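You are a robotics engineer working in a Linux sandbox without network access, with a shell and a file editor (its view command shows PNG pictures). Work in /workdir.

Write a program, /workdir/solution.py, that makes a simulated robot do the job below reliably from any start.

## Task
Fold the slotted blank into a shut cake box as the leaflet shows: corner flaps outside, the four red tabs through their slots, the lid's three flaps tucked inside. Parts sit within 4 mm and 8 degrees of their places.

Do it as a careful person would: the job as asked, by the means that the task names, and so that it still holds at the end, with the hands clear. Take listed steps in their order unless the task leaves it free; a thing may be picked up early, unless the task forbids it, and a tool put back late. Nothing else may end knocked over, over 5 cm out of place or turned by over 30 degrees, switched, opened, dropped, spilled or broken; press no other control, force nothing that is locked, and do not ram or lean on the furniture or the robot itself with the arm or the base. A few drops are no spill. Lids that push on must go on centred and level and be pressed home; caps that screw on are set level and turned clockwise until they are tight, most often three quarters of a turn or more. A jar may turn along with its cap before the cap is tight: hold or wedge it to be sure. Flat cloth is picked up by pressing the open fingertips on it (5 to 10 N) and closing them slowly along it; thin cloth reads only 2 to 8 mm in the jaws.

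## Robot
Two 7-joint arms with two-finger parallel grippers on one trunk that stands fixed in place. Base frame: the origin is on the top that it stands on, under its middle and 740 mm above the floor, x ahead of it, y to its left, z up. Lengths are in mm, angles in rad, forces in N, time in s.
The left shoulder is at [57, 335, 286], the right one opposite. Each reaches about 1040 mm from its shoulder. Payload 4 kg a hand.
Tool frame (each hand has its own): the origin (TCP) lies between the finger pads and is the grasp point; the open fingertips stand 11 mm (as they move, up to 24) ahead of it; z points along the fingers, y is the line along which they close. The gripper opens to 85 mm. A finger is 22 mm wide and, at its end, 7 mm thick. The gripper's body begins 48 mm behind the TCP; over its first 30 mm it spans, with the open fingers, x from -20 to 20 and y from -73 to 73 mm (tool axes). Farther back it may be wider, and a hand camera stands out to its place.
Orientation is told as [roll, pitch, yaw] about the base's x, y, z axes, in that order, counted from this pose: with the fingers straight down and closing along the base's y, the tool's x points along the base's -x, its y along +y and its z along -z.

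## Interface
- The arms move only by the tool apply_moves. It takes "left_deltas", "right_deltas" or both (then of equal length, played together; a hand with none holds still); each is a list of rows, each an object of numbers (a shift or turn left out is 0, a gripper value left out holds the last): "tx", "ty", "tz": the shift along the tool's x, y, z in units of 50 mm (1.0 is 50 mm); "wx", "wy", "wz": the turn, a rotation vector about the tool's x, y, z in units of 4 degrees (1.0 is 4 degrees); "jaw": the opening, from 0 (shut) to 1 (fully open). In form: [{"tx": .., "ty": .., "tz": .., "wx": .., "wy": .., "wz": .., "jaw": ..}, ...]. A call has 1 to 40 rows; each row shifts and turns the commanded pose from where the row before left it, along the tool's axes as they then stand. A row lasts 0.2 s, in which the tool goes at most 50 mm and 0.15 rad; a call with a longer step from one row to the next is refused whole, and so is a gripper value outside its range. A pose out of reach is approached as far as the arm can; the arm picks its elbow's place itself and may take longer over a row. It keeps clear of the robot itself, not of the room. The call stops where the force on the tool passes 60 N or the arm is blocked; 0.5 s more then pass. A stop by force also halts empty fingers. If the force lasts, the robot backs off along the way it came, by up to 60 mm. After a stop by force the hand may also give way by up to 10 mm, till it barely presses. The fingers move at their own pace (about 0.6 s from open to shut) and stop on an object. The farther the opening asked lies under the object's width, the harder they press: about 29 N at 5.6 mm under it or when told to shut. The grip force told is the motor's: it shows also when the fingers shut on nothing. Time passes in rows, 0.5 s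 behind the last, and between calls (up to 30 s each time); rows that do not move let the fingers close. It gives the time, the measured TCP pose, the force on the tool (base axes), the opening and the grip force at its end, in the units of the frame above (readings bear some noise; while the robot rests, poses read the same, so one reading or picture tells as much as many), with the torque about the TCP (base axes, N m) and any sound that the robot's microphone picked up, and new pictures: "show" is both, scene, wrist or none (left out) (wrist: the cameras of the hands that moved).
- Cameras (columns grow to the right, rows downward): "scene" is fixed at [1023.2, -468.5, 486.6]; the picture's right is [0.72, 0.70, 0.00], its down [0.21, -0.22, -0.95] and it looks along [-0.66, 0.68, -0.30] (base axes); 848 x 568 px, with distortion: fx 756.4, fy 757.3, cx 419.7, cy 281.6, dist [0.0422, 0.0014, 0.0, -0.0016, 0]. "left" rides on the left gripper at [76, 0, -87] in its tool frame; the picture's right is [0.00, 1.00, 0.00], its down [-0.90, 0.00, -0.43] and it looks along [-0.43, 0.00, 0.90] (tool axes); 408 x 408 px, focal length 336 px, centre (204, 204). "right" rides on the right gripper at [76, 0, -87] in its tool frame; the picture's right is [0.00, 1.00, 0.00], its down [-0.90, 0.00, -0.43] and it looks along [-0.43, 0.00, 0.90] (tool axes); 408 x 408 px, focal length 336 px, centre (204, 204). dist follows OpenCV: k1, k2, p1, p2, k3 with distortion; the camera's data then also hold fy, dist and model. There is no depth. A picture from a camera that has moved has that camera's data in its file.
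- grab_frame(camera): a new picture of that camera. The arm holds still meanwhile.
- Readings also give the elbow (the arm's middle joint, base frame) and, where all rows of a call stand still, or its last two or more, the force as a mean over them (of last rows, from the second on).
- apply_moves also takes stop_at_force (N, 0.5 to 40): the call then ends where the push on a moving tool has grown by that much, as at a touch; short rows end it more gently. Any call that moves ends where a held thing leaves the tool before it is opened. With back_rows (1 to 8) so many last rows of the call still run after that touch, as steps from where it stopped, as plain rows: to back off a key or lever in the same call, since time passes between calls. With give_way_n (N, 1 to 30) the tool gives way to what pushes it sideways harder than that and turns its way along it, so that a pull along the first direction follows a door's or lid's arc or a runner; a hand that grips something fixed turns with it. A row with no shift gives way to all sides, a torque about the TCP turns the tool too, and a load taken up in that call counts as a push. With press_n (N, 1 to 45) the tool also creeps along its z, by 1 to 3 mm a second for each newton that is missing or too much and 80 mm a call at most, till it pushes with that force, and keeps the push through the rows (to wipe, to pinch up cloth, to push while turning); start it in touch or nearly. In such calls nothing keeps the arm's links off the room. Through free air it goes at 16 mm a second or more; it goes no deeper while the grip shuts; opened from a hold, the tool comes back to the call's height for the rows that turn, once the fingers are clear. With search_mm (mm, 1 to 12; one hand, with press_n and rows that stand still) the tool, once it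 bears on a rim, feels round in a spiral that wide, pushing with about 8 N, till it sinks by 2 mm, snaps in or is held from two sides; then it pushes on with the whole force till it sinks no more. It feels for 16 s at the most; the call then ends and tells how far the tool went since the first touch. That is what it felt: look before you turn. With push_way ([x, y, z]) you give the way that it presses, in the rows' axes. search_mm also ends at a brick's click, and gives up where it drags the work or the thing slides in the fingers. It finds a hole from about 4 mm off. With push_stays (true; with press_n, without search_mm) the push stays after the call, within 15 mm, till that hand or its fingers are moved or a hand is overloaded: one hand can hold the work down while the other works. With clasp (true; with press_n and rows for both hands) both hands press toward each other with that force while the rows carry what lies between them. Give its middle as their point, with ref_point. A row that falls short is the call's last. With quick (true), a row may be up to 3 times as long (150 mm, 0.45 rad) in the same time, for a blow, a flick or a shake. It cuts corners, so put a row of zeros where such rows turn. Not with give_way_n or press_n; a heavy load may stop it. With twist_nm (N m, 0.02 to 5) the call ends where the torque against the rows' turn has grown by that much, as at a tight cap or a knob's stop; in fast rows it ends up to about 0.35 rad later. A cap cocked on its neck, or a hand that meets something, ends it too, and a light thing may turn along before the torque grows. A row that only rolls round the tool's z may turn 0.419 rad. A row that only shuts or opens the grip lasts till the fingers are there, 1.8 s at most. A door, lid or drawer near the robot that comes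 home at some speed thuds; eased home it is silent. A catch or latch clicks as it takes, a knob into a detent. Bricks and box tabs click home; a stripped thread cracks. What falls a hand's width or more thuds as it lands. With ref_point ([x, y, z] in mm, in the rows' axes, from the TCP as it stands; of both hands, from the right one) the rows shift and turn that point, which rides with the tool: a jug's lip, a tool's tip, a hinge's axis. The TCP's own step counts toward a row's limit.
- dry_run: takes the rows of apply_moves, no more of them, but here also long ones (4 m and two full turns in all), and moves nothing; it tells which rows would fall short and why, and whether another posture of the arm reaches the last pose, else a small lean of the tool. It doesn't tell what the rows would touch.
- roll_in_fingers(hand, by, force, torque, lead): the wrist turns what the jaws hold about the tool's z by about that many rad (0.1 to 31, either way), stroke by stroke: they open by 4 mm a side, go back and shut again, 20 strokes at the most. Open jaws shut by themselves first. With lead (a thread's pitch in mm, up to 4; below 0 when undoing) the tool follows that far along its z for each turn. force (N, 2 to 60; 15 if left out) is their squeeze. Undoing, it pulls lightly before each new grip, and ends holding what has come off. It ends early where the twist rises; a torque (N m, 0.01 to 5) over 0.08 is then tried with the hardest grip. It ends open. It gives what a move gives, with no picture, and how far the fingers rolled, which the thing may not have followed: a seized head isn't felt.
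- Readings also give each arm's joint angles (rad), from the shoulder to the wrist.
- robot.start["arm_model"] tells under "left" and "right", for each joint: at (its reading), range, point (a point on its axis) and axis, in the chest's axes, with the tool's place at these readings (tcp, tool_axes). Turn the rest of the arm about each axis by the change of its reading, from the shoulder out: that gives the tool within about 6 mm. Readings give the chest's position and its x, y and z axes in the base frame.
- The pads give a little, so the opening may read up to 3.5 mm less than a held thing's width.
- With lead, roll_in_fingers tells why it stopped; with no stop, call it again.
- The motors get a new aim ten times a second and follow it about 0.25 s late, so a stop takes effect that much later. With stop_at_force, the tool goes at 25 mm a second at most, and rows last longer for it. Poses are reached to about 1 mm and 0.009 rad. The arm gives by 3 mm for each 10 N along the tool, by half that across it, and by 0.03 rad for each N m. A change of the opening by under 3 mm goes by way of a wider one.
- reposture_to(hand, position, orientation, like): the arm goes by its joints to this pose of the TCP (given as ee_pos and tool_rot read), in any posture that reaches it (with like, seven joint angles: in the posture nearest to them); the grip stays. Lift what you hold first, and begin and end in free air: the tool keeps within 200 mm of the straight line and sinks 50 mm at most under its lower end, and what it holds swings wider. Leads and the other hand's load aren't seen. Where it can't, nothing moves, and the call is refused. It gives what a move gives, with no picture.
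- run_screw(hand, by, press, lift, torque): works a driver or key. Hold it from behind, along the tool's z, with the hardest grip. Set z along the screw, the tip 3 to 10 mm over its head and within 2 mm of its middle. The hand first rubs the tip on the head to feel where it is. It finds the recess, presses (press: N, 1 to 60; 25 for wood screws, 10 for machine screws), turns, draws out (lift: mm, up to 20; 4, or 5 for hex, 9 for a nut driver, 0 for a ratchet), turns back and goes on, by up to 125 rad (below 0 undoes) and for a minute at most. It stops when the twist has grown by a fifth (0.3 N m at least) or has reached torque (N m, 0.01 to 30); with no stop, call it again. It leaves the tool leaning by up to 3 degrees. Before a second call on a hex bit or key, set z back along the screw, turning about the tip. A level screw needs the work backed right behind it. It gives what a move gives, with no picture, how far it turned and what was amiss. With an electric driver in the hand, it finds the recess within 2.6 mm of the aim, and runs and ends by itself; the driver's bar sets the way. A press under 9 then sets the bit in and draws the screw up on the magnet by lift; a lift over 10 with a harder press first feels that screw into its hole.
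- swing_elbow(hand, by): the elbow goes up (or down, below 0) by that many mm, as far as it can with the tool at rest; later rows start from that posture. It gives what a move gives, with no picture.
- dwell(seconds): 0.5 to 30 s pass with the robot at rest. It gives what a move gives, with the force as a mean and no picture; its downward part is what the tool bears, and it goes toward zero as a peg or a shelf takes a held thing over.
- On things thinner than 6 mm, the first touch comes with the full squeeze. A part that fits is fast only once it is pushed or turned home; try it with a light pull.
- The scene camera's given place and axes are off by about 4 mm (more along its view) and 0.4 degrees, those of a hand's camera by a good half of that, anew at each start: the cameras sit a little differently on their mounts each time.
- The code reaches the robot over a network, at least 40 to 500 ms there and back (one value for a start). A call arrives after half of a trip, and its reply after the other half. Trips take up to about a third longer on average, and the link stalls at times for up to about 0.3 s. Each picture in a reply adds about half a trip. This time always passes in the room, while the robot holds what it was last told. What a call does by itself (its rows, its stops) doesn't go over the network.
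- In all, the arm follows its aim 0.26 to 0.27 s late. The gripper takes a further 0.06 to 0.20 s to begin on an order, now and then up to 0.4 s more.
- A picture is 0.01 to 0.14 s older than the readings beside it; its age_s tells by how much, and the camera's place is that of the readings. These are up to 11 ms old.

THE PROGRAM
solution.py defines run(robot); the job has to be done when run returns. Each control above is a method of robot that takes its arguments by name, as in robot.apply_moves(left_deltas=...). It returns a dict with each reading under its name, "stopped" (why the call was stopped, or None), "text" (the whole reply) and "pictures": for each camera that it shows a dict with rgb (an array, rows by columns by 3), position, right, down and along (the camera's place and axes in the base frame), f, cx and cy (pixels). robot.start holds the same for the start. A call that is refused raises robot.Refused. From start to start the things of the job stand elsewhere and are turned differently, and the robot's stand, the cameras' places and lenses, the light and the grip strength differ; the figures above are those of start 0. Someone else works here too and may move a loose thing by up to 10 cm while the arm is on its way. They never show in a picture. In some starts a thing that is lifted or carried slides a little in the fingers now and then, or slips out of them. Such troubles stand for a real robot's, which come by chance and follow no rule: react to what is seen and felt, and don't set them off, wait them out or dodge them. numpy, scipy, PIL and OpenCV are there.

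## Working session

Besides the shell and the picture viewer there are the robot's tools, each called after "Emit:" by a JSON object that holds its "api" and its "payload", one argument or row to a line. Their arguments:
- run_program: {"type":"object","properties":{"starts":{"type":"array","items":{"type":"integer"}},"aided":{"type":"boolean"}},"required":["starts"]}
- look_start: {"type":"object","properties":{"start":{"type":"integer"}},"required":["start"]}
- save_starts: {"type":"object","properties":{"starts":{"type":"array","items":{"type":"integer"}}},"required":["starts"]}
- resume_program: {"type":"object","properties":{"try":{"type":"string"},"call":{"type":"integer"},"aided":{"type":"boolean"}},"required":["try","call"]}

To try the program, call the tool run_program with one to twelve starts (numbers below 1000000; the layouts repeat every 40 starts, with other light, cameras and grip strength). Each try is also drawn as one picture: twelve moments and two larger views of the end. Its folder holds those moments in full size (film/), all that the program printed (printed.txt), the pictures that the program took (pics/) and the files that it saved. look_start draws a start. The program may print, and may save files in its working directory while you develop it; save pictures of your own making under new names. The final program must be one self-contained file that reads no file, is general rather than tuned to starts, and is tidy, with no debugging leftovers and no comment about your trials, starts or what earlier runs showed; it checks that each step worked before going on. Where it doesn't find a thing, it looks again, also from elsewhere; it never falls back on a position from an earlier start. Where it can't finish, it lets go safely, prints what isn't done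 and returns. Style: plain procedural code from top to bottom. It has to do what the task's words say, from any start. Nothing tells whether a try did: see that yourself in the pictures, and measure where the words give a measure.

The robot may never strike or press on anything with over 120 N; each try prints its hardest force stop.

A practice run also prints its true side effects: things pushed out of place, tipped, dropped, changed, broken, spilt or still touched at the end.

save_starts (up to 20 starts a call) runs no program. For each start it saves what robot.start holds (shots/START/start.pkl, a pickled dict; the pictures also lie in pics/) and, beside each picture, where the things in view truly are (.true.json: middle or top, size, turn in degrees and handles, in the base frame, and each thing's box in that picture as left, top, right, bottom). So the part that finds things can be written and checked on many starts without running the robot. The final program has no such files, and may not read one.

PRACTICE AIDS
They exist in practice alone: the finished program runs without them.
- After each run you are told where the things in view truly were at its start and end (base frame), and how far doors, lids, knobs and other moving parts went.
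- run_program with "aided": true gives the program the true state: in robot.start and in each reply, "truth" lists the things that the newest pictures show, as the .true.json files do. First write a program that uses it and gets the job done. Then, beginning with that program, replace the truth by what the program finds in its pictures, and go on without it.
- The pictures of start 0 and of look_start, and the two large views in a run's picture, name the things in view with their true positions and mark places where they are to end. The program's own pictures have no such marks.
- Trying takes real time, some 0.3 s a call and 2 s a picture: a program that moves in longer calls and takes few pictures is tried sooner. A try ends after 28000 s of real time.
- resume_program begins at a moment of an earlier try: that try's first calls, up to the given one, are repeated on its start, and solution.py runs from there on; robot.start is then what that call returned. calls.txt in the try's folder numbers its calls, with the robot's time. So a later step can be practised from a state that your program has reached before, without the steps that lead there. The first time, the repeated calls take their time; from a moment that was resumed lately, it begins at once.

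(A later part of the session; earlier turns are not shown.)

```bash
cd /workdir/src; cat e_ways.py f_jobs.py
```

```text
# ---------------------------------------------------------------- ways to touch the card
#
# A way is one manner of doing a stroke, in the blank's frame: its path from a pose in the air,
# and its score. A job lists the ways for the hand that works and for the hand that holds.

FLOOR_PUSH, ROOF_PUSH, RIM_PUSH, DRAG_PUSH, HOME_PUSH = 22, 16, 12, 12, 10


def make_way(path, leave, keys, shapes, touched, cost, press=None):
    """Scores a path by how clear its key steps stay of the card, which then has these shapes."""
    tools = np.array([path[index][0] for index in keys])
    others = [name for name in PANELS if name not in touched]
    gap = min(min(gap_to_dots(tool, path[index][1], shape_dots(shape, others)),
                  gap_to_dots(tool, path[index][1], shape_dots(shape, touched), False))
              for index, tool, shape in zip(keys, tools, shapes))
    opening = max(step[1] for step in path)
    over_table = (hand_balls(tools, opening)[:, 4:, 2] - HAND_BALLS[4:, 3]).min()
    return {'path': path, 'leave': leave, 'keys': np.array([path[0][0], *tools]), 'opening': opening,
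            'room': min((gap - 2.5) / 4, (over_table - 2) / 6), 'cost': cost, 'press': press}


KNOWN_DOTS = {}


def shape_dots(shape, names):
    key = (tuple(shape.values()), tuple(names))
    if key not in KNOWN_DOTS:
        if len(KNOWN_DOTS) > 400:
            KNOWN_DOTS.clear()
        KNOWN_DOTS[key] = card_dots(shape, names)
    return KNOWN_DOTS[key]


def entry(tool, opening):
    """The steps that bring the fingers to a pose along their own line, from the air."""
    return [(drawn_back(tool, 100), opening, FAST), (drawn_back(tool, 22), opening, FAST), (tool, opening, 7.0)]


def leaning(out, along, back, aside, flip):
    """Tool axes with a finger's narrow side toward a crease, the wrist leaning back from it and aside."""
    back, aside = np.radians([back, aside])
    up = (Z * np.cos(back) + out * np.sin(back)) * np.cos(aside) + along * np.sin(aside)
    return axes_from(-up, flip * (out * np.cos(back) - Z * np.sin(back)))


def pushing(axes, lead, frame, at, length, depth, squeeze):
    """The shut hand against a panel's outer face, its tip this far past the panel's free edge."""
    along, out, inner, start = frame[:3].T
    up, corners = -axes[:, 2], finger_corners(axes)
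    edge = start + at * along + length * out - inner
    if up @ inner > 0:
        tip = edge - depth * up - (11 - squeeze) * lead
    else:
        aside = up @ along
        tip = edge - depth * (aside * along + np.sqrt(1 - aside ** 2) * out) - 11 * lead
        tip -= inner * (((tip + corners - edge) @ inner).max() - squeeze)
    return tool_at(tip + up * max(0, 0.5 - (tip + corners)[:, 2].min()) / up[2], axes)


def fold_arc(shape, panel, axes, lead, at, length, goal, depths, squeeze):
    """Tool poses that carry a panel from where it is to a goal angle, with the angle at each."""
    first = shape[panel]
    angles = np.linspace(first, goal, int(abs(goal - first) / 6) + 2)
    return angles, [pushing(axes, lead, panel_frames({**shape, panel: angle})[panel], at, length,
                            np.interp(angle, [45, 85], depths), np.interp(angle, [25, 50, goal - 15, goal], squeeze))
                    for angle in angles]


def lifting(angles, arc, lead, pace):
    """The steps that bring the fingers against a panel's edge, let them bite, and follow an arc."""
    path = entry(pose(-9 * unit(lead * [1, 1, 0])) @ arc[0], 0) + [(arc[0], 0, 2.0)] * 3
    return path + [(tool, 0, pace * np.interp(angle, [25, 50], [0.4, 1])) for angle, tool in zip(angles[1:], arc[1:])]


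def fold_ways(shape, panel, spots, length, goal, rest, depths, backs, asides=(-32, -16, 0, 16, 32),
              squeeze=(2, 0, 0, 0), touched=(), linger=12, strokes=1, press=None):
    """Ways to fold a panel that lies on the table over to a goal angle and let it spring back to rest."""
    along, out = panel_frames({**shape, panel: 0})[panel][:3, :2].T
    ways = []
    for at, back, aside, flip in itertools.product(spots, backs, asides, (1, -1)):
        axes = leaning(out, along, back, aside, flip)
        lead = -flip * axes[:, 0]
        angles, arc = fold_arc(shape, panel, axes, lead, at, length, goal, depths, squeeze)
        path = lifting(angles, arc, lead, np.clip(length / 8, 2, 8)) + [(arc[-1], 0, SLOW)] * linger
        home = [tool for angle, tool in zip(angles, arc) if angle > rest - 14][::-2][1:] or [arc[-1]]
        path += ([(tool, 0, STEADY) for tool in home + home[::-1]] + [(arc[-1], 0, SLOW)] * (1 + linger)) * (strokes - 1)
        away = pose(-5 * lead) @ home[-1]
        leave = [(tool, 0, STEADY) for tool in home] + [(away, 0, STEADY)] * 2 + [(drawn_back(away, 100), 0, FAST)]
        keys = np.linspace(0, len(arc) - 1, 5).astype(int)
        ways.append(make_way(path, leave, keys + 5, [{**shape, panel: angles[key]} for key in keys], [panel, *touched],
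                             0.004 * (abs(back - backs[0]) + abs(aside) / 2), press))
        note_way(ways, at, back, aside, flip)
    return ways


def tab_ways(shape, corner):
    """Ways to wipe a tab over on to its corner flap with a level sweep of the fingertips."""
    tab, flap, end = f'{corner} tab', f'{corner} corner flap', corner.split()[0]
    root = moved(panel_frames(shape)[tab], [[19.8, 0, 0]])[0]
    out, ways = np.sign(root[0]) * X, []
    for back, aside, flip in itertools.product((0, -10), (-32, -16, 0, 16, 32), (1, -1)):
        axes = leaning(out, Y, back, aside, flip)
        corners = finger_corners(axes)
        lowest = corners[np.argmin(corners[:, 2] + 0.01 * corners @ out)]
        shift = np.array([(corners @ out).min() * out[0], lowest[1] * min(1, abs(aside) / 30), lowest[2]])
        sweep = [(reach, root[2] + rise) for reach, rise in ((17, -0.5), (10, -0.5), (6, 1.5), (0, 3.5), (-6, 2.5))]
        tools = [tool_at(root * [1, 1, 0] + reach * out + height * Z - shift, axes) for reach, height in sweep + [(-12, 4), (-1, 24)]]
        path = entry(tools[0], 0) + [(tool, 0, 3.0) for tool in tools[1:-1]]
        leave = [(tools[-1], 0, 7.0), (drawn_back(tools[-1], 90), 0, FAST)]
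        ways.append(make_way(path, leave, [2, 7], [shape] * 2, [tab, flap, f'{end} wall'], 0.004 * (abs(back) + abs(aside) / 2)))
        note_way(ways, back, aside, flip)
    return ways


def wrap_ways(shape, side):
    """Ways to stand the front wall up and roll its corner flap round with the jaws astride the corner."""
    sign, flap, opening = SIDES[side], f'front {side} corner flap', 30
    touched = ['front wall', flap, f'front {side} tab', f'{side} wall']
    upright, ways = {**shape, 'front wall': 90}, []
    leans = [(0, 0), (4, 12), *itertools.product((10, 20), (0, 12, 24, 34))]
    for (back, aside), flip in itertools.product(leans, (1, -1)):
        axes = leaning(-Y, sign * X, back, aside, flip)
        angles, arc = fold_arc(shape, 'front wall', axes, -flip * axes[:, 0], 51 * sign, 66, 90, (7, 16), (2, 0, 0, 0))
        path = lifting(angles, arc, Y, 8.0)
        raised = len(path) - 1
        for roll in (0, 0, 10, 20, 30, 38, 44, 49, 53, 53):
            rolled = turn(Z, roll * sign) @ axes
            corners = finger_corners(rolled, opening).reshape(2, 4, 3)
            on_wall, on_flap = corners if rolled[0, 1] * sign < 0 else corners[::-1]
            anchor = np.array([51 * sign, -61, 50]) - on_wall[np.argmax(on_wall @ [0.001 * sign, 1, 0.0005])]
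            anchor[0] += sign * max(0, 68.5 - ((anchor + on_flap)[:, 0] * sign).min()) * (roll > 30)
            path.append((tool_at(anchor, rolled, opening), opening, 4.0))
        wrapped = len(path) - 1
        away = pose([14 * sign, -14, 0]) @ path[-1][0]
        leave = [(away, opening, STEADY), (drawn_back(away, 90), opening, FAST)]
        ways.append(make_way(path, leave, [5, (5 + raised) // 2, raised + 1, wrapped],
                             [shape, {**shape, 'front wall': angles[(len(angles) - 1) // 2]}, upright, {**upright, flap: 90}],
                             touched, 0.004 * (abs(back) + abs(aside - 18) / 2), -HOME_PUSH * sign * X))
        note_way(ways, back, aside, flip)
    return ways


def face_arc(axes, frames, spots):
    """Tool poses that keep the tip's leading corner on these spots of a turning panel's outer face."""
    corners = finger_corners(axes)
    reach = corners @ frames[0][:3, 2]
    leading = corners[reach > reach.max() - 0.1].mean(0)
    return [tool_at(moved(frame, [[*spot, -1]])[0] - leading - frame[:3, 2] * ((corners - leading) @ frame[:3, 2]).max(), axes)
            for frame, spot in zip(frames, spots)]


def flap_ways(shape, corner):
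    """Ways to push the corner flap of a standing wall home with a fingertip."""
    flap, (end, side), ways = f'{corner} corner flap', corner.split(), []
    shapes = [{**shape, flap: angle} for angle in np.linspace(min(shape[flap], 80), 98, 8)]
    frames, out = [panel_frames(step)[flap] for step in shapes], SIDES[side] * X
    for back, aside, flip in itertools.product((25, 15, 35), (-32, -16, 0, 16, 32), (1, -1)):
        arc = face_arc(leaning(out, Y, back, aside, flip), frames, [(30, 24)] * len(frames))
        path = entry(pose(-9 * frames[0][:3, 2]) @ arc[0], 0) + [(tool, 0, 3.0) for tool in arc]
        away = pose(12 * out) @ arc[-1]
        ways.append(make_way(path, [(away, 0, STEADY), (drawn_back(away, 100), 0, FAST)], [2, 3, 9],
                             [shape, shapes[0], {**shape, flap: 90}], [flap, f'{corner} tab', f'{end} wall', f'{side} wall'],
                             0.004 * (abs(back - 25) + abs(aside) / 2), -HOME_PUSH * out))
        note_way(ways, back, aside, flip)
    return ways


def tipping_ways(shape):
    """Ways to tip the tray over on to its back wall with a fingertip, which draws it home and stays to hold it down."""
    shapes = [{**shape, 'tipped': angle, 'back wall': angle} for angle in np.linspace(shape['tipped'], 90, 19)]
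    frames, keys, ways = [panel_frames(step)['front wall'] for step in shapes], [0, 6, 12, 18], []
    for at, back, aside, flip in itertools.product((-35, 35), (20, 10, 32), (-32, -16, 0, 16, 32), (1, -1)):
        arc = face_arc(leaning(-Y, X, back, aside, flip), frames, [(at, 50)] * len(frames))
        inward = frames[0][:3, 2]
        path = entry(pose(-8 * inward) @ arc[0], 0) + [(pose(inward) @ arc[0], 0, 2.5)] * 3
        seated = pose((3 + abs(aside) / 4.5) * Y) @ arc[-1]
        path += [(tool, 0, 7.0) for tool in arc[1:]] + [(pose(-2 * Z) @ seated, 0, 2.0), (pose(-3 * Z) @ seated, 0, 2.0)]
        leave = [(pose(12 * Z) @ seated, 0, SLOW), (drawn_back(seated, 100), 0, FAST)]
        ways.append(make_way(path, leave, np.add(keys, 5), [shapes[key] for key in keys], ['front wall'],
                             0.004 * (abs(back - 20) + abs(aside) / 2), -ROOF_PUSH * Z))
        note_way(ways, at, back, aside, flip)
    return ways


def lid_ways(shape):
    """Ways to stroke the standing lid shut. The path ends where the other hand has to make room."""
    shapes = [{**shape, 'lid': angle} for angle in np.r_[np.linspace(min(shape['lid'], 60), 72, 9), 77, 81, 85, 88, 91, 93]]
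    frames, keys, ways = [panel_frames(step)['lid'] for step in shapes], [0, 4, 11], []
    for at, back, aside, flip in itertools.product((0, -25, 25), (25, 15, 35), (-32, -16, 0, 16, 32), (1, -1)):
        arc = face_arc(leaning(Y, X, back, aside, flip), frames, [(at, 100)] * len(frames))
        path = entry(pose(12 * Y) @ arc[0], 0) + [(tool, 0, 7.0) for tool in arc[:9]] + [(tool, 0, 3.0) for tool in arc[9:12]]
        leave = [(tool, 0, 3.0) for tool in arc[12:] + arc[-1:] * 3]
        leave += [(pose(8 * Z) @ arc[-1], 0, SLOW), (drawn_back(arc[-1], 100), 0, FAST)]
        ways.append(make_way(path, leave, np.add(keys, 3), [shapes[key] for key in keys], ['lid', 'tuck flap'],
                             0.004 * (abs(back - 25) + abs(aside) / 2 + abs(at))))
        note_way(ways, at, back, aside, flip)
    return ways


def rim_ways(shape):
    """Ways to hold the tray down by its front wall's rim, leaning away from the lid."""
    ways = []
    for at, back, aside, flip in itertools.product((-38, 38), (20, 13, 28), (-24, -12, 0, 12, 24), (1, -1)):
        axes = leaning(-Y, X, back, aside, flip)
        tool = tool_at(np.array([at, -54.5 - finger_corners(axes)[:, 1].max(), 63 + 7 * np.sin(np.radians(abs(aside)))]), axes)
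        path = entry(pose(7 * Z) @ tool, 0) + [(tool, 0, 3.0)]
        ways.append(make_way(path, [(pose(14 * Z) @ tool, 0, 7.0), path[0]], [0, 1, 3], [shape, shape, {**shape, 'lid': 84}], ['front wall', 'lid', 'tuck flap'],
                             0.004 * (abs(back - 20) + abs(aside)), -RIM_PUSH * Z))
        note_way(ways, at, back, aside, flip)
    return ways


PRESS_AXES = [turn(Z, toward) @ turn(Y, lean) @ turn(Z, roll) @ TOOL_DOWN
              for lean in (0, 18, 36) for toward in range(0, 360, 45) for roll in range(0, 360, 90) if lean or toward < 90]
DRAG_AXES = [turn(Z, toward) @ turn(Y, lean) @ turn(Z, roll) @ TOOL_DOWN
             for lean in (0, 24) for toward in range(0, 360, 90) for roll in (0, 180) if lean or not roll]


def press_ways(shapes, panel, spots, cost=0.0, force=FLOOR_PUSH, choices=PRESS_AXES):
    """Ways to hold the blank down by pressing the shut fingertips on these spots of a level panel."""
    others = np.vstack([shape_dots(shape, [name for name in PANELS if name != panel]) for shape in shapes])
    others = np.unique(others[others[:, 2] > spots[0][2] + 2].round(), axis=0)
    ways = []
    for axes in choices:
        corners = finger_corners(axes)
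        lowest = corners[corners[:, 2] < corners[:, 2].min() + 0.1].mean(0)
        tools = np.array([tool_at(spot - lowest - 4 * Z, axes) for spot in spots])
        for tool, gap in zip(tools, gap_to_dots(tools, 0, np.vstack([others, -999 * Z]))):
            path = entry(pose(6 * Z) @ tool, 0) + [(tool, 0, 3.0)]
            ways.append({'path': path, 'leave': [(pose(14 * Z) @ tool, 0, 7.0), path[0]], 'keys': np.array([path[0][0], tool]),
                         'opening': 0, 'room': (gap - 4) / 6, 'cost': cost + 0.2 * np.arccos(-axes[2, 2]), 'press': -force * Z})
            note_way(ways, panel, (tool[:3, 3] + 24 * axes[:, 2]).round(), axes[:, 2].round(1))
    return ways


def pinch_ways(shape, panel, spots, leans, motion=None):
    """Ways to pinch a standing panel and to go on through some (place, shape) steps with it."""
    ways, opening, motion = [], 26, motion or [((0, 0, 0), shape)]
    height, angle, cost = (66.3, 90, 0) if panel.endswith('wall') else (60, 96, 0.4)
    frames = [panel_frames({**step, panel: angle})[panel] for _, step in motion]
    touched = [panel] + [f'{end} {panel[:-5]} corner flap' for end in ('front', 'back') if panel.endswith('wall')]
    keys = sorted({0, len(motion) // 2, len(motion) - 1})
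    for at, lean, flip in itertools.product(spots, leans, (1, -1)):
        axes = turn(Z, lean) @ axes_from(-Y, flip * X) * [1, np.linalg.det(frames[0]), 1]
        grip = tool_at(np.array([at, height - min(24, 40 * np.cos(np.radians(lean))), 0]), axes)
        steps = [(frames[key] @ grip, opening, SLOW) for key in [0] + keys]
        way = make_way(steps, [], range(1, len(steps)), [motion[key][1] for key in keys], touched,
                       cost + 0.17 * max(np.arccos(-tool[2, 2]) for tool, _, _ in steps))
        tools = [on_table(place) @ frame @ grip for (place, _), frame in zip(motion, frames)]
        way['path'] = entry(tools[0], opening) + [(tools[0], 0, SLOW)] * 2 + [(tool, 0, 9.0) for tool in tools[1:]]
        way['leave'] = [(tools[-1], opening, SLOW)] * 2 + entry(tools[-1], opening)[1::-1]
        way['keys'] = np.array([way['path'][0][0]] + [way['leave'][-1][0]] * (len(keys) > 1) + [tools[key] for key in keys])
        ways.append({**way, 'pinches': panel})
        note_way(ways, panel, at, lean, flip)
    return ways


def straddle_ways(shape):
    """Ways to take the tipped tray from above, with the jaws across its front wall."""
    ways = []
    for at, lean, flip in itertools.product((-35, 35), (0, -18, 18, -34, 34), (1, -1)):
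        tool = tool_at(np.array([at, 94, 102]), turn(Y, lean) @ axes_from(-Z, flip * X), 67)
        path = entry(tool, FULLY_OPEN)
        ways.append(make_way(path + [(tool, 64, SLOW)] * 2, [(tool, FULLY_OPEN, SLOW)] * 2 + path[1::-1], [3], [shape],
                             ['front wall', 'base'], 0.003 * abs(lean)))
        note_way(ways, 'straddle', at, lean, flip)
    return ways
# ---------------------------------------------------------------- the jobs

BASE_SPOTS = [(x, y, 2) for x in (-32, 0, 32) for y in (-38, 0, 38)]
BACK_SPOTS = [(x, 100, 2) for x in (-40, 0, 40)]
LID_SPOTS = [(x, y, 2) for x in (-38, 0, 38) for y in (190, 226)]
ROOF_SPOTS = [(x, 88, 124) for x in (-45, 0, 45)]
BASE_RESTS = [(x, y, 0) for x in (-50, 50) for y in (-45, 45)]
BACK_RESTS = [(x, y, 0) for x in (-60, 60) for y in (45, 120)]
LID_RESTS = BACK_RESTS + [(x, 240, 0) for x in (-60, 60)]


def blend(shape, other, share):
    return {name: angle + share * (other[name] - angle) for name, angle in shape.items()}


def make_job(shape, changes, work, hold, rests, shift=(0, 0, 0)):
    """A job with its usable ways, the card's shape after it, and the gaps between its two hands."""
    after = {**shape, **changes}
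    work, hold = ([way for way in ways if way['room'] > 0] for ways in (work, hold))
    dots = [moved(on_table(np.multiply(share, shift)), card_dots(blend(shape, after, share))) for share in (0, 0.3, 0.6, 1)]
    job = {'work': work, 'hold': hold, 'changes': changes, 'after': after, 'shift': shift, 'rests': np.array(rests, float),
           'dots': thinned(np.vstack(dots), 25)}
    if work and hold:
        holding = np.array([hand_balls(way['keys'][-1], way['path'][-1][1]) for way in hold], 'f4')
        job['pairs'] = np.array([(np.min([gap_between(holding, hand_balls(tool, way['opening']).astype('f4'))
                                          for tool in way['keys']], 0) - 4) / 20 for way in work])
    return job


def swept(shape, panel, goal):
    return [{**shape, panel: angle} for angle in np.linspace(shape[panel], goal, 5)]


def side_wall_job(shape, wall):
    work = fold_ways(shape, wall, (-38, 0, 38), 66.3, 165, 92, (9, 11), (0, 10, 20, -10), linger=12 + 25 * (shape[wall] > 70))
    shapes = swept(shape, wall, 166)
    hold = press_ways(shapes, 'base', BASE_SPOTS) + press_ways(shapes, 'back wall', BACK_SPOTS, 0.15)
    return make_job(shape, {wall: 92}, work, hold, BASE_RESTS + [(0, 100, 0)])


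def tab_job(shape, tab):
    end, side, _ = tab.split()
    rests = BASE_RESTS + [(85 * SIDES[side], -80 if end == 'front' else 80, 0)]
    return make_job(shape, {tab: 83}, tab_ways(shape, f'{end} {side}'), press_ways([shape], 'base', BASE_SPOTS), rests)


def loosen_flap_job(shape, flap):
    touched = [flap.replace('corner flap', 'tab'), 'back wall']
    work = [way for spot, backs, asides in ((43, (0, -8, 6), (-16, 0)), (41, (0, -8, 6), (16,)), (43, (0, -8), (-32,)), (39, (0, -8), (32,)))
            for way in fold_ways(shape, flap, (spot,), 30, 100, 52, (6, 8), backs, asides, touched=touched, linger=4)]
    return make_job(shape, {flap: 52}, work, press_ways([shape], 'base', BASE_SPOTS), BASE_RESTS + BACK_RESTS)


def front_corner_job(shape, flap):
    side = flap.split()[1]
    if shape['front wall'] > 80 and max(shape[flap], shape['lid']) > 40:
        return push_home_job(shape, flap)
    hold = press_ways(swept(shape, 'front wall', 90), 'base', BASE_SPOTS)
    return make_job(shape, {'front wall': 90, flap: 90}, wrap_ways(shape, side), hold, BASE_RESTS)


def push_home_job(shape, flap):
    work = flap_ways(shape, flap.removesuffix(' corner flap'))
    if shape['tipped']:
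        return make_job(shape, {flap: 90}, work, press_ways([shape], 'front wall', ROOF_SPOTS, 0, ROOF_PUSH), BACK_RESTS)
    hold = rim_ways(shape) if shape['lid'] > 60 else press_ways([shape], 'base', BASE_SPOTS)
    return make_job(shape, {flap: 90}, work, hold, BASE_RESTS)


def back_corner_job(shape, flap):
    """The tray is tipped on to its back wall, so that the table holds that wall square.
    That is only done where a hand can take the tipped tray away again."""
    side, tipped = flap.split()[1], {**shape, 'tipped': 90, 'back wall': 90}
    if shape['back wall'] > 80 and not shape['tipped']:
        return push_home_job(shape, flap)
    work = fold_ways({**tipped, flap: min(shape[flap], 75)}, flap, (36,), 30, 90, 100, (10, 12), (32, 24, 42),
                     squeeze=(0, 0, 0, 4), touched=[f'back {side} tab', f'{side} wall', 'back wall'], linger=1,
                     press=-HOME_PUSH * SIDES[side] * X)
    if shape['tipped'] == 90:
        return make_job(shape, {flap: 90}, work, press_ways([shape], 'front wall', ROOF_SPOTS, 0, ROOF_PUSH), BACK_RESTS)
    rests = LID_RESTS + [(0, -10, 0)]
    first = make_job(shape, {}, tipping_ways(shape), press_ways([tipped], 'lid', LID_SPOTS), rests)
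    return {**make_job(shape, {'tipped': 90, 'back wall': 90, flap: 90}, work, first['work'], rests),
            'first': first, 'exits': [way for way in carry_ways(tipped) if way['turns']]}


def lid_flap_job(shape, flap):
    if flap == 'tuck flap':
        work = fold_ways(shape, flap, (-35, 0, 35), 19, 164, 92, (5, 5), (0, -8))
    else:
        work = fold_ways(shape, flap, (62,), 60, 164, 92, (9, 14), (0, 10, 20, -10), strokes=2)
    shapes = swept(shape, flap, 166)
    hold = press_ways(shapes, 'lid', LID_SPOTS) + press_ways(shapes, 'front wall', ROOF_SPOTS, 0.2, ROOF_PUSH)
    return make_job(shape, {flap: 86 if flap == 'tuck flap' else 94}, work, hold, LID_RESTS)


def set_down_job(shape, manner):
    """The tray goes back on to its base. Meanwhile its back crease may swing round and slide toward the lid."""
    swing, slide = manner
    motion = [((*((61 + share * slide) * Y - turn(Z, share * swing) @ (61 * Y))[:2], share * swing), {**shape, 'tipped': 90 * (1 - share)})
              for share in np.linspace(0, 1, 13)]
    hold = [way for side in SIDES for way in pinch_ways(shape, f'{side} wall', (-15, 0, 15, 25), (15, 25, 35, 45), motion)]
    rests = np.vstack([moved(on_table(motion[-1][0]), BASE_RESTS), BACK_RESTS])
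    return {**make_job(shape, {'tipped': 0}, [], hold, rests, motion[-1][0]), 'checks': FRONT_FLAPS + BACK_FLAPS}


def upright_job(shape, wall):
    """A side wall that leans in a little would catch its dust flap. A pinch sets it upright."""
    return make_job(shape, {wall: 90}, [], pinch_ways(shape, wall, (-20, 0, 15), (-36, -18, 0, 18, 36)), BASE_RESTS)


def lid_job(shape, _):
    """The holding fingertip also guides the tuck flap in past the rim, and then makes room."""
    job = make_job(shape, {'lid': 90}, lid_ways(shape), rim_ways(shape), BASE_RESTS)
    return {**job, 'holder leaves first': True, 'checks': FRONT_FLAPS + BACK_FLAPS}


def next_step(shape, tired=(), leaning=()):
    """The first step of the leaflet that isn't done: what makes its jobs, and the parts that are left."""
    def under(names, angle):
        return [name for name in names if shape[name] < angle]

    walls_down, lid_down = shape['back wall'] < 80, shape['tipped'] > 0 or shape['back wall'] < 80
    at_rest = shape['tipped'] in (0, 90)
    tabs = [flap.replace('corner flap', 'tab') for flap in under(FRONT_FLAPS + BACK_FLAPS, 25)]
    steps = [(side_wall_job, shape['front wall'] < 80 and under(SIDE_WALLS, 86)),
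             (tab_job, under(tabs, 68)),
             (loosen_flap_job, walls_down and under(BACK_FLAPS, 40)),
             (front_corner_job, at_rest and under(FRONT_FLAPS, 78)),
             (back_corner_job, under(BACK_FLAPS, 78) or not at_rest and BACK_FLAPS),
             (push_home_job, tired),
             (lid_flap_job, lid_down and under(['left dust flap', 'right dust flap'], 91) + under(['tuck flap'], 80)),
             (set_down_job, shape['tipped'] and list(itertools.product((0, -35, 35), (0, 80)))),
             (upright_job, leaning),
             (lid_job, under(['lid'], 85))]
    return next(((make, parts) for make, parts in steps if parts), (None, []))
```

```bash
cd /workdir/src; cat g_plan.py i_run.py
```

```text
# ---------------------------------------------------------------- planning

def way_rooms(hand, ways, grounds):
    """The room that each way leaves this arm with the blank at each pose, and where its wrist is then."""
    tools = grounds[:, None, None] @ np.array([way['keys'] for way in ways])
    joints, elbows = usual_posture(hand, tools)
    rooms = joint_room(joints).min(-1)
    rooms[np.ptp(joints[..., 4] + joints[..., 6], axis=-1) > 3.5] = -1
    bearing = np.array([way['press'] is not None and way['press'][2] < 0 for way in ways])
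    rooms[bearing & (room_map('table', tools[:, :, -1, :3] @ [0, 0, 24, 1]) < 8)] = -1
    usable = rooms > 0
    balls = arm_balls(hand, tools[usable], elbows[usable], max(way['opening'] for way in ways))
    rooms[usable] = np.minimum(rooms[usable], air_room(hand, balls).min(-1))
    return np.minimum(rooms, [way['room'] for way in ways]), tools[:, :, -1, :3, 3] - WRIST_TO_TCP * tools[:, :, -1, :3, 2]


def worth(rooms):
    return np.where(rooms > 0, np.sqrt(np.clip(rooms, 0, 1)) + 0.5, -1)


def score_tables(job, grounds):
    """For each pose of the blank, scores by working hand, working way and holding way."""
    work, hold = job['work'], job['hold']
    costs = np.array([way['cost'] for way in work] or [0])[:, None] + ([way['cost'] for way in hold] or [0])
    works = {hand: way_rooms(hand, work, grounds) for hand in HANDS if work}
    holds = {hand: way_rooms(hand, hold, grounds) for hand in HANDS if hold}
    firsts = 'first' in job and score_tables(job['first'], grounds)
    cards = card_room(job['dots'], job['rests'], grounds)
    if 'exits' in job:
        cards = np.minimum(cards, 2 * np.max([way_rooms(hand, job['exits'], grounds)[0] for hand in HANDS], (0, 2)))
    for index, card in enumerate(cards):
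        tables = []
        for worker in HANDS:
            rooms = np.full(costs.shape, card)
            if work:
                rooms = np.minimum(rooms, works[worker][0][index][:, None])
            if hold:
                rooms = np.minimum(rooms, holds[OTHER[worker]][0][index])
            if work and hold:
                spread = works[worker][1][index][:, None] - holds[OTHER[worker]][1][index]
                uncrossed = (-SIDES[worker] * spread[..., 1] + 0.4 * np.abs(spread[..., 0]) - 60) / 80
                rooms = np.minimum.reduce([rooms, job['pairs'], uncrossed])
            tables.append(worth(rooms) - costs)
        yield np.minimum(tables, next(firsts).max(2)[::-1, None] if firsts else np.inf)


def place_scores(job, places):
    """The best score that a job can have with the blank at each of these places."""
    grounds = on_table(places)
    scores = np.full(len(places), -1.0)
    usable = np.flatnonzero(card_room(job['dots'], job['rests'], grounds) > 0) if job['work'] or job['hold'] else []
    for first in range(0, len(usable), 40):
        chunk = usable[first:first + 40]
        scores[chunk] = [table.max() for table in score_tables(job, grounds[chunk])]
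    return scores


def placed(path, ground):
    return [(ground @ tool, opening, pace) for tool, opening, pace in path]


def try_way(hand, way, ground, other=None):
    """Follows a way in and out. Returns the arm's balls where it bears on the card, or None."""
    path, leave = placed(way['path'], ground), placed(way.get('carry', []) + way['leave'], ground)
    room, joints = trace(hand, usual_posture(hand, path[0][0])[0], path[0][0], path[1:], other)
    if room <= 0 or trace(hand, joints, path[-1][0], leave, other)[0] <= 0:
        return None
    return arm_balls(hand, path[-1][0], forward(hand, joints)[1], path[-1][1])


def plan_job(job, place, whim=0.0, only=None):
    """The best choice of hands and ways that survives being followed, or None. A whim varies the choice."""
    if not job['work'] and not job['hold']:
        return None
    ground = on_table(place)
    scores = next(score_tables(job, ground[None]))
    scores += (scores > 0) * whim * (DICE.random((2, scores.shape[1], 1)) + DICE.random((2, 1, scores.shape[2])))
    if only:
        scores, scores[only] = np.full(scores.shape, -1.0), scores[only]
    for _ in range(25):
        hand, work, hold = np.unravel_index(np.argmax(scores), scores.shape)
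        if scores[hand, work, hold] <= 0:
            break
        worker = HANDS[hand]
        working, holding = (ways[index] if ways else None for ways, index in ((job['work'], work), (job['hold'], hold)))
        held = holding and try_way(OTHER[worker], holding, ground)
        first = 'first' in job and held is not None and plan_job(job['first'], place, whim, (1 - hand, hold))
        if holding and held is None or first is None:
            scores[hand, :, hold] = -1
        elif working and try_way(worker, working, ground, held) is None:
            scores[hand, work] -= 0.05 if try_way(worker, working, ground) is not None else 2
            scores[hand, :, hold] -= 0.05
            scores[hand, work, hold] = -1
        else:
            return {'worker': worker, 'work': working, 'hold': holding, 'steady': first and first['hold'],
                    'score': scores[hand, work, hold]}
    return None


# ---------------------------------------------------------------- choosing a better place for the blank

PLACE_STEP = np.array([25.0, 25.0, 15.0])
NEW_GRIP = 40.0


def carry_ways(shape):
    """Ways to pinch the blank, which can turn it too, and ways to drag it under a fingertip."""
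    pinches, drags = straddle_ways(shape) if shape['tipped'] == 90 else [], []
    for side in SIDES:
        if shape[f'{side} wall'] > 78:
            pinches += pinch_ways(shape, f'{side} wall', (-20, 15), (25, 42) if shape['tipped'] else (-36, -18, 0, 18, 36))
        if shape[f'{side} dust flap'] > 78 and shape['tipped'] == 90:
            pinches += pinch_ways(shape, f'{side} dust flap', (62,), (-30, -10, 10))
    if shape['back wall'] == shape['tipped']:
        drags += press_ways([shape], 'lid', [(0, 160, 2), (0, 225, 2)], 0.3, DRAG_PUSH, DRAG_AXES)
    if not shape['tipped']:
        drags += press_ways([shape], 'base', [(0, -35, 2), (0, 35, 2)], 0.2, DRAG_PUSH, DRAG_AXES)
    return [{**way, 'turns': ways is pinches} for ways in (pinches, drags) for way in ways if way['room'] > 0]


def carry_costs(tolls, turns, start):
    """The least cost of bringing the blank from the start to each place, by grip, and with the hands off."""
    held, loose = np.full(tolls.shape, np.inf, 'f4'), np.full(tolls.shape[1:], np.inf, 'f4')
    loose[start] = 0
    while True:
        near = ndimage.minimum_filter(held, (1, 3, 3, 1), mode='nearest')
        near[turns] = ndimage.minimum_filter(near[turns], (1, 1, 1, 3), mode='nearest')
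        better = np.minimum(near, loose + NEW_GRIP) + tolls
        if not (better < held).any():
            return held, loose
        held, loose = better, np.minimum(loose, better.min(0))


def carry_legs(held, loose, turns, start, goal):
    """The cheapest grips, each with its cells, that lead from the start to the goal."""
    legs, cell = [], goal
    while cell != start:
        grip, cells = int(np.argmin(held[(slice(None), *cell)])), [cell]
        while True:
            steps = itertools.product((0, -1, 1), (0, -1, 1), (0, -1, 1) if turns[grip] else (0,))
            around = [tuple(np.clip(np.add(cell, step), 0, np.array(loose.shape) - 1)) for step in steps]
            before = min(around, key=lambda near: held[grip][near])
            if loose[cell] + NEW_GRIP <= held[grip][before]:
                break
            cell = before
            cells.insert(0, cell)
        legs.insert(0, (grip, cells))
    return legs


def place_values(stages, places):
    """How much of the coming work can be done, and how easily, with the blank at each place."""
    values, going, weight = np.zeros(len(places)), np.ones(len(places), bool), 1.0
    for jobs in stages:
        scores = np.array([place_scores(job, places[going]) for job in jobs])
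        values[going] += weight * (np.clip(scores, 0, 1.2) ** 2).sum(0) + 6 * (weight == 1) * scores.max(0).clip(0, 1.1) ** 2
        going[going], weight = (scores > 0.6).all(0), 0.8
        if not going.any():
            break
    return values


def carrying(way, places):
    """A way to take hold, extended to move the blank through some places, in the frame of the first."""
    shifts = np.linalg.inv(on_table(places[0])) @ on_table(places)
    tool, opening, _ = way['path'][-1]
    path = [(shift @ tool, opening, STEADY if way['turns'] else 7.0) for shift in shifts[1:]]
    return {**way, 'carry': path + [path[-1]] * 2, 'leave': placed(way['leave'], shifts[-1])}


def plan_carry(shape, place, stages, shunned):
    """Grips that take the blank to a good place for the coming work: a list of (hand, way, places)."""
    low, high = np.minimum(-1, (np.array([10, -330]) - place[:2]) // 25), np.maximum(1, (np.array([430, 330]) - place[:2]) // 25)
    places = place + PLACE_STEP * np.moveaxis(np.mgrid[low[0]:high[0] + 1, low[1]:high[1] + 1, -12:13], 0, -1)
    start, dots = (int(-low[0]), int(-low[1]), 12), card_dots(shape)[::3]
    rests = np.array([(x, y, 0.0) for x in (-30, 30) for y in ((70, 135) if shape['tipped'] else (-20, 100))])
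    card = card_room(dots, rests, on_table(places))
    card[(card <= 0) & (card > card[start] - 0.1)] = 0.01
    ways = carry_ways(shape)
    if not ways:
        raise RuntimeError('the blank offers no hold to move it by')
    grips = list(itertools.product(HANDS, ways))
    turns = np.array([way['turns'] for _, way in grips])
    rooms = np.full((len(grips), *card.shape), -1.0, 'f4')
    cells = np.argwhere(card > 0) if turns.any() else np.argwhere((card > 0) & (places[..., 2] == place[2]))
    for chunk in np.array_split(cells, len(cells) // 300 + 1):
        chunk = tuple(chunk.T)
        rooms[(slice(None), *chunk)] = np.hstack([way_rooms(hand, ways, on_table(places[chunk]))[0] for hand in HANDS]).T
    rooms = np.minimum(rooms, card)
    costs = np.array([way['cost'] + (0.3 if way['turns'] else 1.0) for _, way in grips])[:, None, None, None]
    tolls = np.where(rooms > 0, costs + 0.4 / rooms.clip(0.03, 1), np.inf).astype('f4')
    held, loose = carry_costs(tolls, turns, start)
    tried = np.any([np.abs((on_table(places) - on_table(spot)) @ [100, 0, 0, 1]).max(-1) < 12 for spot in shunned], 0)
    values, cells = np.zeros(card.shape), DICE.permutation(np.argwhere(np.isfinite(loose) & ~tried))
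    for first in range(0, len(cells), 500):
        chunk = tuple(cells[first:first + 500].T)
        clear = gap_to_stand(moved(on_table(places[chunk]), dots)).min(-1)
        values[chunk] = place_values(stages, places[chunk]) * np.interp(clear, [-40, 40], [0.8, 1])
        if values.max() > 7.5:
            break
    for _ in range(45):
        gains = np.where(values > 0, values - loose / NEW_GRIP, -np.inf)
        goal = np.unravel_index(np.argmax(gains), gains.shape)
        if not np.isfinite(gains[goal]):
            break
        if not any(plan_job(job, places[goal]) for job in stages[0]):
            values[goal] = 0
            continue
        legs = []
        for grip, cells in carry_legs(held, loose, turns, start, goal):
            (hand, way), track = grips[grip], places[tuple(np.transpose(cells))]
            track[1:-1] = (track[:-2] + track[1:-1] + track[2:]) / 3
            if try_way(hand, carrying(way, track), on_table(track[0])) is None:
                tolls[grip] = np.inf
                held, loose = carry_costs(tolls, turns, start)
                break
            legs.append((hand, way, track))
        else:
            return legs
    raise RuntimeError('no place for the next fold can be reached')




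# ---------------------------------------------------------------- doing the work

TAB_HOLDS_S = 820
WORK = {'tries': {}, 'shunned': [], 'snags': 0}


def press(robot, hand, push, idle):
    """Goes on, a little at a time, until the fingertips push with about this force. Returns whether they do."""
    arm, way = ARM[hand], unit(push)
    for _ in range(5):
        missing = (push + arm['force'] - idle) @ way
        if missing < 0.2 * np.linalg.norm(push):
            return True
        deeper = pose(min(4 if way[2] < -0.9 else 1.5, missing / 2.5) * way)
        arm['ground'] = deeper @ arm['ground']
        play(robot, hand, [(deeper @ arm['tool'], arm['opening'], 2.0)])
    return False


def begin(robot, hand, way):
    """Takes a hand from its parking place to the card, aims by its camera, and follows a way."""
    arm = ARM[hand]
    arm['since'] = BOX['time']
    travel(robot, hand, *placed(way['path'], on_table(BOX['place']))[0][:2])
    aim(robot, hand)
    arm.update(ground=on_table(BOX['place']), way=way)
    idle = arm['force']
    play(robot, hand, placed(way['path'][1:], arm['ground']))
    BOX['leaning'].discard(way.get('pinches'))
    if way['press'] is not None and not press(robot, hand, arm['ground'][:3, :3] @ way['press'], idle) and way['press'][2]:
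        raise RuntimeError(f'the {hand} hand found nothing to press on')
    note('  way', hand, *way.get('name', ''), 'F', ((arm['force'] - idle) @ arm['ground'][:3, :3]).round())


def leave(robot, hand):
    arm = ARM[hand]
    play(robot, hand, placed(arm['way']['leave'], arm['ground']))
    arm['way'] = None


def expect(changes):
    """Takes it that some creases were turned as planned, until the pictures tell, and doubts the tabs on them."""
    BOX['shape'] = {**BOX['shape'], **changes}
    tabs = [name.replace('corner flap', 'tab') for name, angle in changes.items() if 'corner' in name and angle < 80]
    doubt(1.5, [*changes, *tabs])


def carry_out(robot, job, plan):
    """Does a job with one hand holding and the other working, and looks at what came of it."""
    worker, holder, before = plan['worker'], OTHER[plan['worker']], (BOX['place'], BOX['shape'])
    if plan['steady']:
        begin(robot, worker, plan['steady'])
    begin(robot, holder, plan['hold'])
    if 'tipped' in job['changes']:
        expect({name: job['after'][name] for name in ('tipped', 'back wall')})
        BOX['place'] = place_of(on_table(BOX['place']) @ on_table(job['shift']))
        doubt(3)
    doubt(0, job.get('checks', ()))
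    if plan['steady']:
        leave(robot, worker)
        park(robot, worker)
    if plan['work']:
        begin(robot, worker, plan['work'])
        expect(job['changes'])
        BOX['pushed home'].update({name: BOX['time'] for name in job['changes'] if 'corner' in name and plan['work']['press'] is not None})
        BOX['leaning'] |= job['changes'].keys() & SIDE_WALLS
        if 'holder leaves first' in job:
            leave(robot, holder)
        leave(robot, worker)
        inspect(robot, worker)
        park(robot, worker)
    if ARM[holder]['way']:
        leave(robot, holder)
    inspect(robot, holder)
    park(robot, holder)
    take_stock(robot, [before] * ('tipped' in job['changes']))


def relocate(robot, stages, shunned):
    """Moves the blank to where both hands can do the coming work."""
    for hand, way, track in plan_carry(BOX['shape'], BOX['place'], stages, shunned):
        note('carry', hand, 'pinch' if way['turns'] else 'drag', track[0].round(), '->', track[-1].round())
        before, error = (BOX['place'], BOX['shape']), BOX['place'] - track[0]
        error[2] = wrap(error[2])
        if np.abs(error).max() > 15:
            return
        track = track + error * np.linspace([1, 1, 1], [0, 0, not way['turns']], len(track))
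        way = carrying(way, track)
        begin(robot, hand, way)
        BOX['place'] = track[-1]
        doubt(6)
        play(robot, hand, placed(way['carry'], ARM[hand]['ground']), **({} if way['turns'] else {'press_n': DRAG_PUSH}))
        leave(robot, hand)
        inspect(robot, hand)
        park(robot, hand)
        take_stock(robot, [before])


def let_go(robot):
    """Takes both hands off the card, straight back along their fingers, and parks them, the later one first."""
    for hand in sorted(HANDS, key=lambda hand: -ARM[hand]['since']):
        arm = ARM[hand]
        if arm['way']:
            opening, arm['way'] = arm['way']['opening'], None
            play(robot, hand, [(arm['tool'], opening, SLOW)] * 2 + [(drawn_back(arm['tool'], 90), opening, STEADY)])
        try_travel(robot, hand, arm['parking'], arm['opening'])
    park_both(robot)


def coming_stages(jobs):
    """These jobs, and the jobs of the next two steps as they will be by then."""
    stages, shape = [jobs], dict(BOX['shape'])
    for _ in range(2):
        for job in stages[-1]:
            shape.update(job['changes'])
        make, parts = next_step(shape)
        if parts:
            stages.append([make(dict(shape), part) for part in parts])
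    return stages


def advance(robot, make, parts, failed):
    """Does the easiest of these parts. Moves the blank instead if none is easy, or if the work keeps snagging here."""
    jobs, shunned = [make(dict(BOX['shape']), part) for part in parts], WORK['shunned']
    plans = [plan_job(job, BOX['place'], 0.1 * min(3, failed + WORK['snags'])) for job in jobs]
    scores = [plan['score'] if plan else 0 for plan in plans]
    best = int(np.argmax(scores))
    stuck = WORK['snags'] % 3 == 2 or failed in (2, 4) and not shunned
    if scores[best] <= 0 or (stuck or scores[best] <= 0.6 and not shunned) and carry_ways(BOX['shape']):
        shunned.append(BOX['place'])
        return relocate(robot, coming_stages(jobs), shunned)
    for hand in HANDS:
        calibrate(robot, hand)
    note(make.__name__, parts[best], plans[best]['worker'], '%.2f' % scores[best])
    carry_out(robot, jobs[best], plans[best])
    WORK['tries'][make, parts[best]] = WORK['tries'].get((make, parts[best]), 0) + 1
    shunned.clear()


def precautions():
    """The flaps to push home again, as a tab creeps back out of its slot with time, and the walls to set upright.
    They are left out after a snag, and once the lid is in the way."""
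    if WORK['snags'] or BOX['shape']['lid'] > 20:
        return [], []
    return [flap for flap, time in BOX['pushed home'].items() if BOX['time'] - time > TAB_HOLDS_S], sorted(BOX['leaning'])


def fold_box(robot):
    """Works through the leaflet, each time from the first step that the pictures show as not done."""
    while True:
        checkpoint(robot)
        make, parts = next_step(BOX['shape'], *precautions())
        failed = max([WORK['tries'].get((make, part), 0) for part in parts], default=0)
        if not parts or failed > 6 or len(WORK['shunned']) > 7:
            return
        advance(robot, make, parts, failed)
        WORK['snags'] = 0


def wake_up(robot):
    """Maps the room from the first pictures, lifts the hands over what stands on the table and looks round."""
    take_readings(robot.start)
    for hand in HANDS:
        ARM[hand].update(tool=ARM[hand]['measured'], opening=FULLY_OPEN, way=None, since=0)
    views = [take_view(robot.start['pictures'][camera], camera) for camera in CAMERAS]
    map_room(views, [], [ARM[hand]['tool'][:3, 3] for hand in HANDS])
    for hand in HANDS:
        arm = ARM[hand]
        room = trace(hand, arm['joints'], arm['tool'], [(arm['tool'], FULLY_OPEN, FAST)], room='fixed')[0]
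        for rise in np.arange(320 - arm['tool'][2, 3], 10, -20):
            path = [(pose(rise * Z) @ arm['tool'], FULLY_OPEN, FAST)]
            if trace(hand, arm['joints'], arm['tool'], path, room='fixed')[0] >= min(room, 0.1):
                play(robot, hand, path)
                break
    survey(robot, views, [])


def recover(robot):
    """Lets go after a snag and finds out how things stand."""
    let_go(robot)
    if BOX['place'] is None:
        return survey(robot, [], [])
    doubt(4)
    take_stock(robot, [])
    if ROOM['in doubt']:
        survey(robot, [], [(BOX['place'], BOX['shape'])])


def run(robot):
    for prepare in [wake_up] + 12 * [recover]:
        try:
            prepare(robot)
            fold_box(robot)
            break
        except Exception as snag:
            note('TROUBLE', snag)
            note_error(snag)
            print('Snag:', snag)
            WORK['snags'] += 1
    else:
        for _ in range(3):
            with contextlib.suppress(RuntimeError, robot.Refused):
                let_go(robot)
    undone = [name for name in CREASES if BOX['shape'][name] < (85 if name == 'lid' else 60)]
    print(f'Not done. Still to be folded: {", ".join(undone)}.' if undone else 'The box is folded and shut.')
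```

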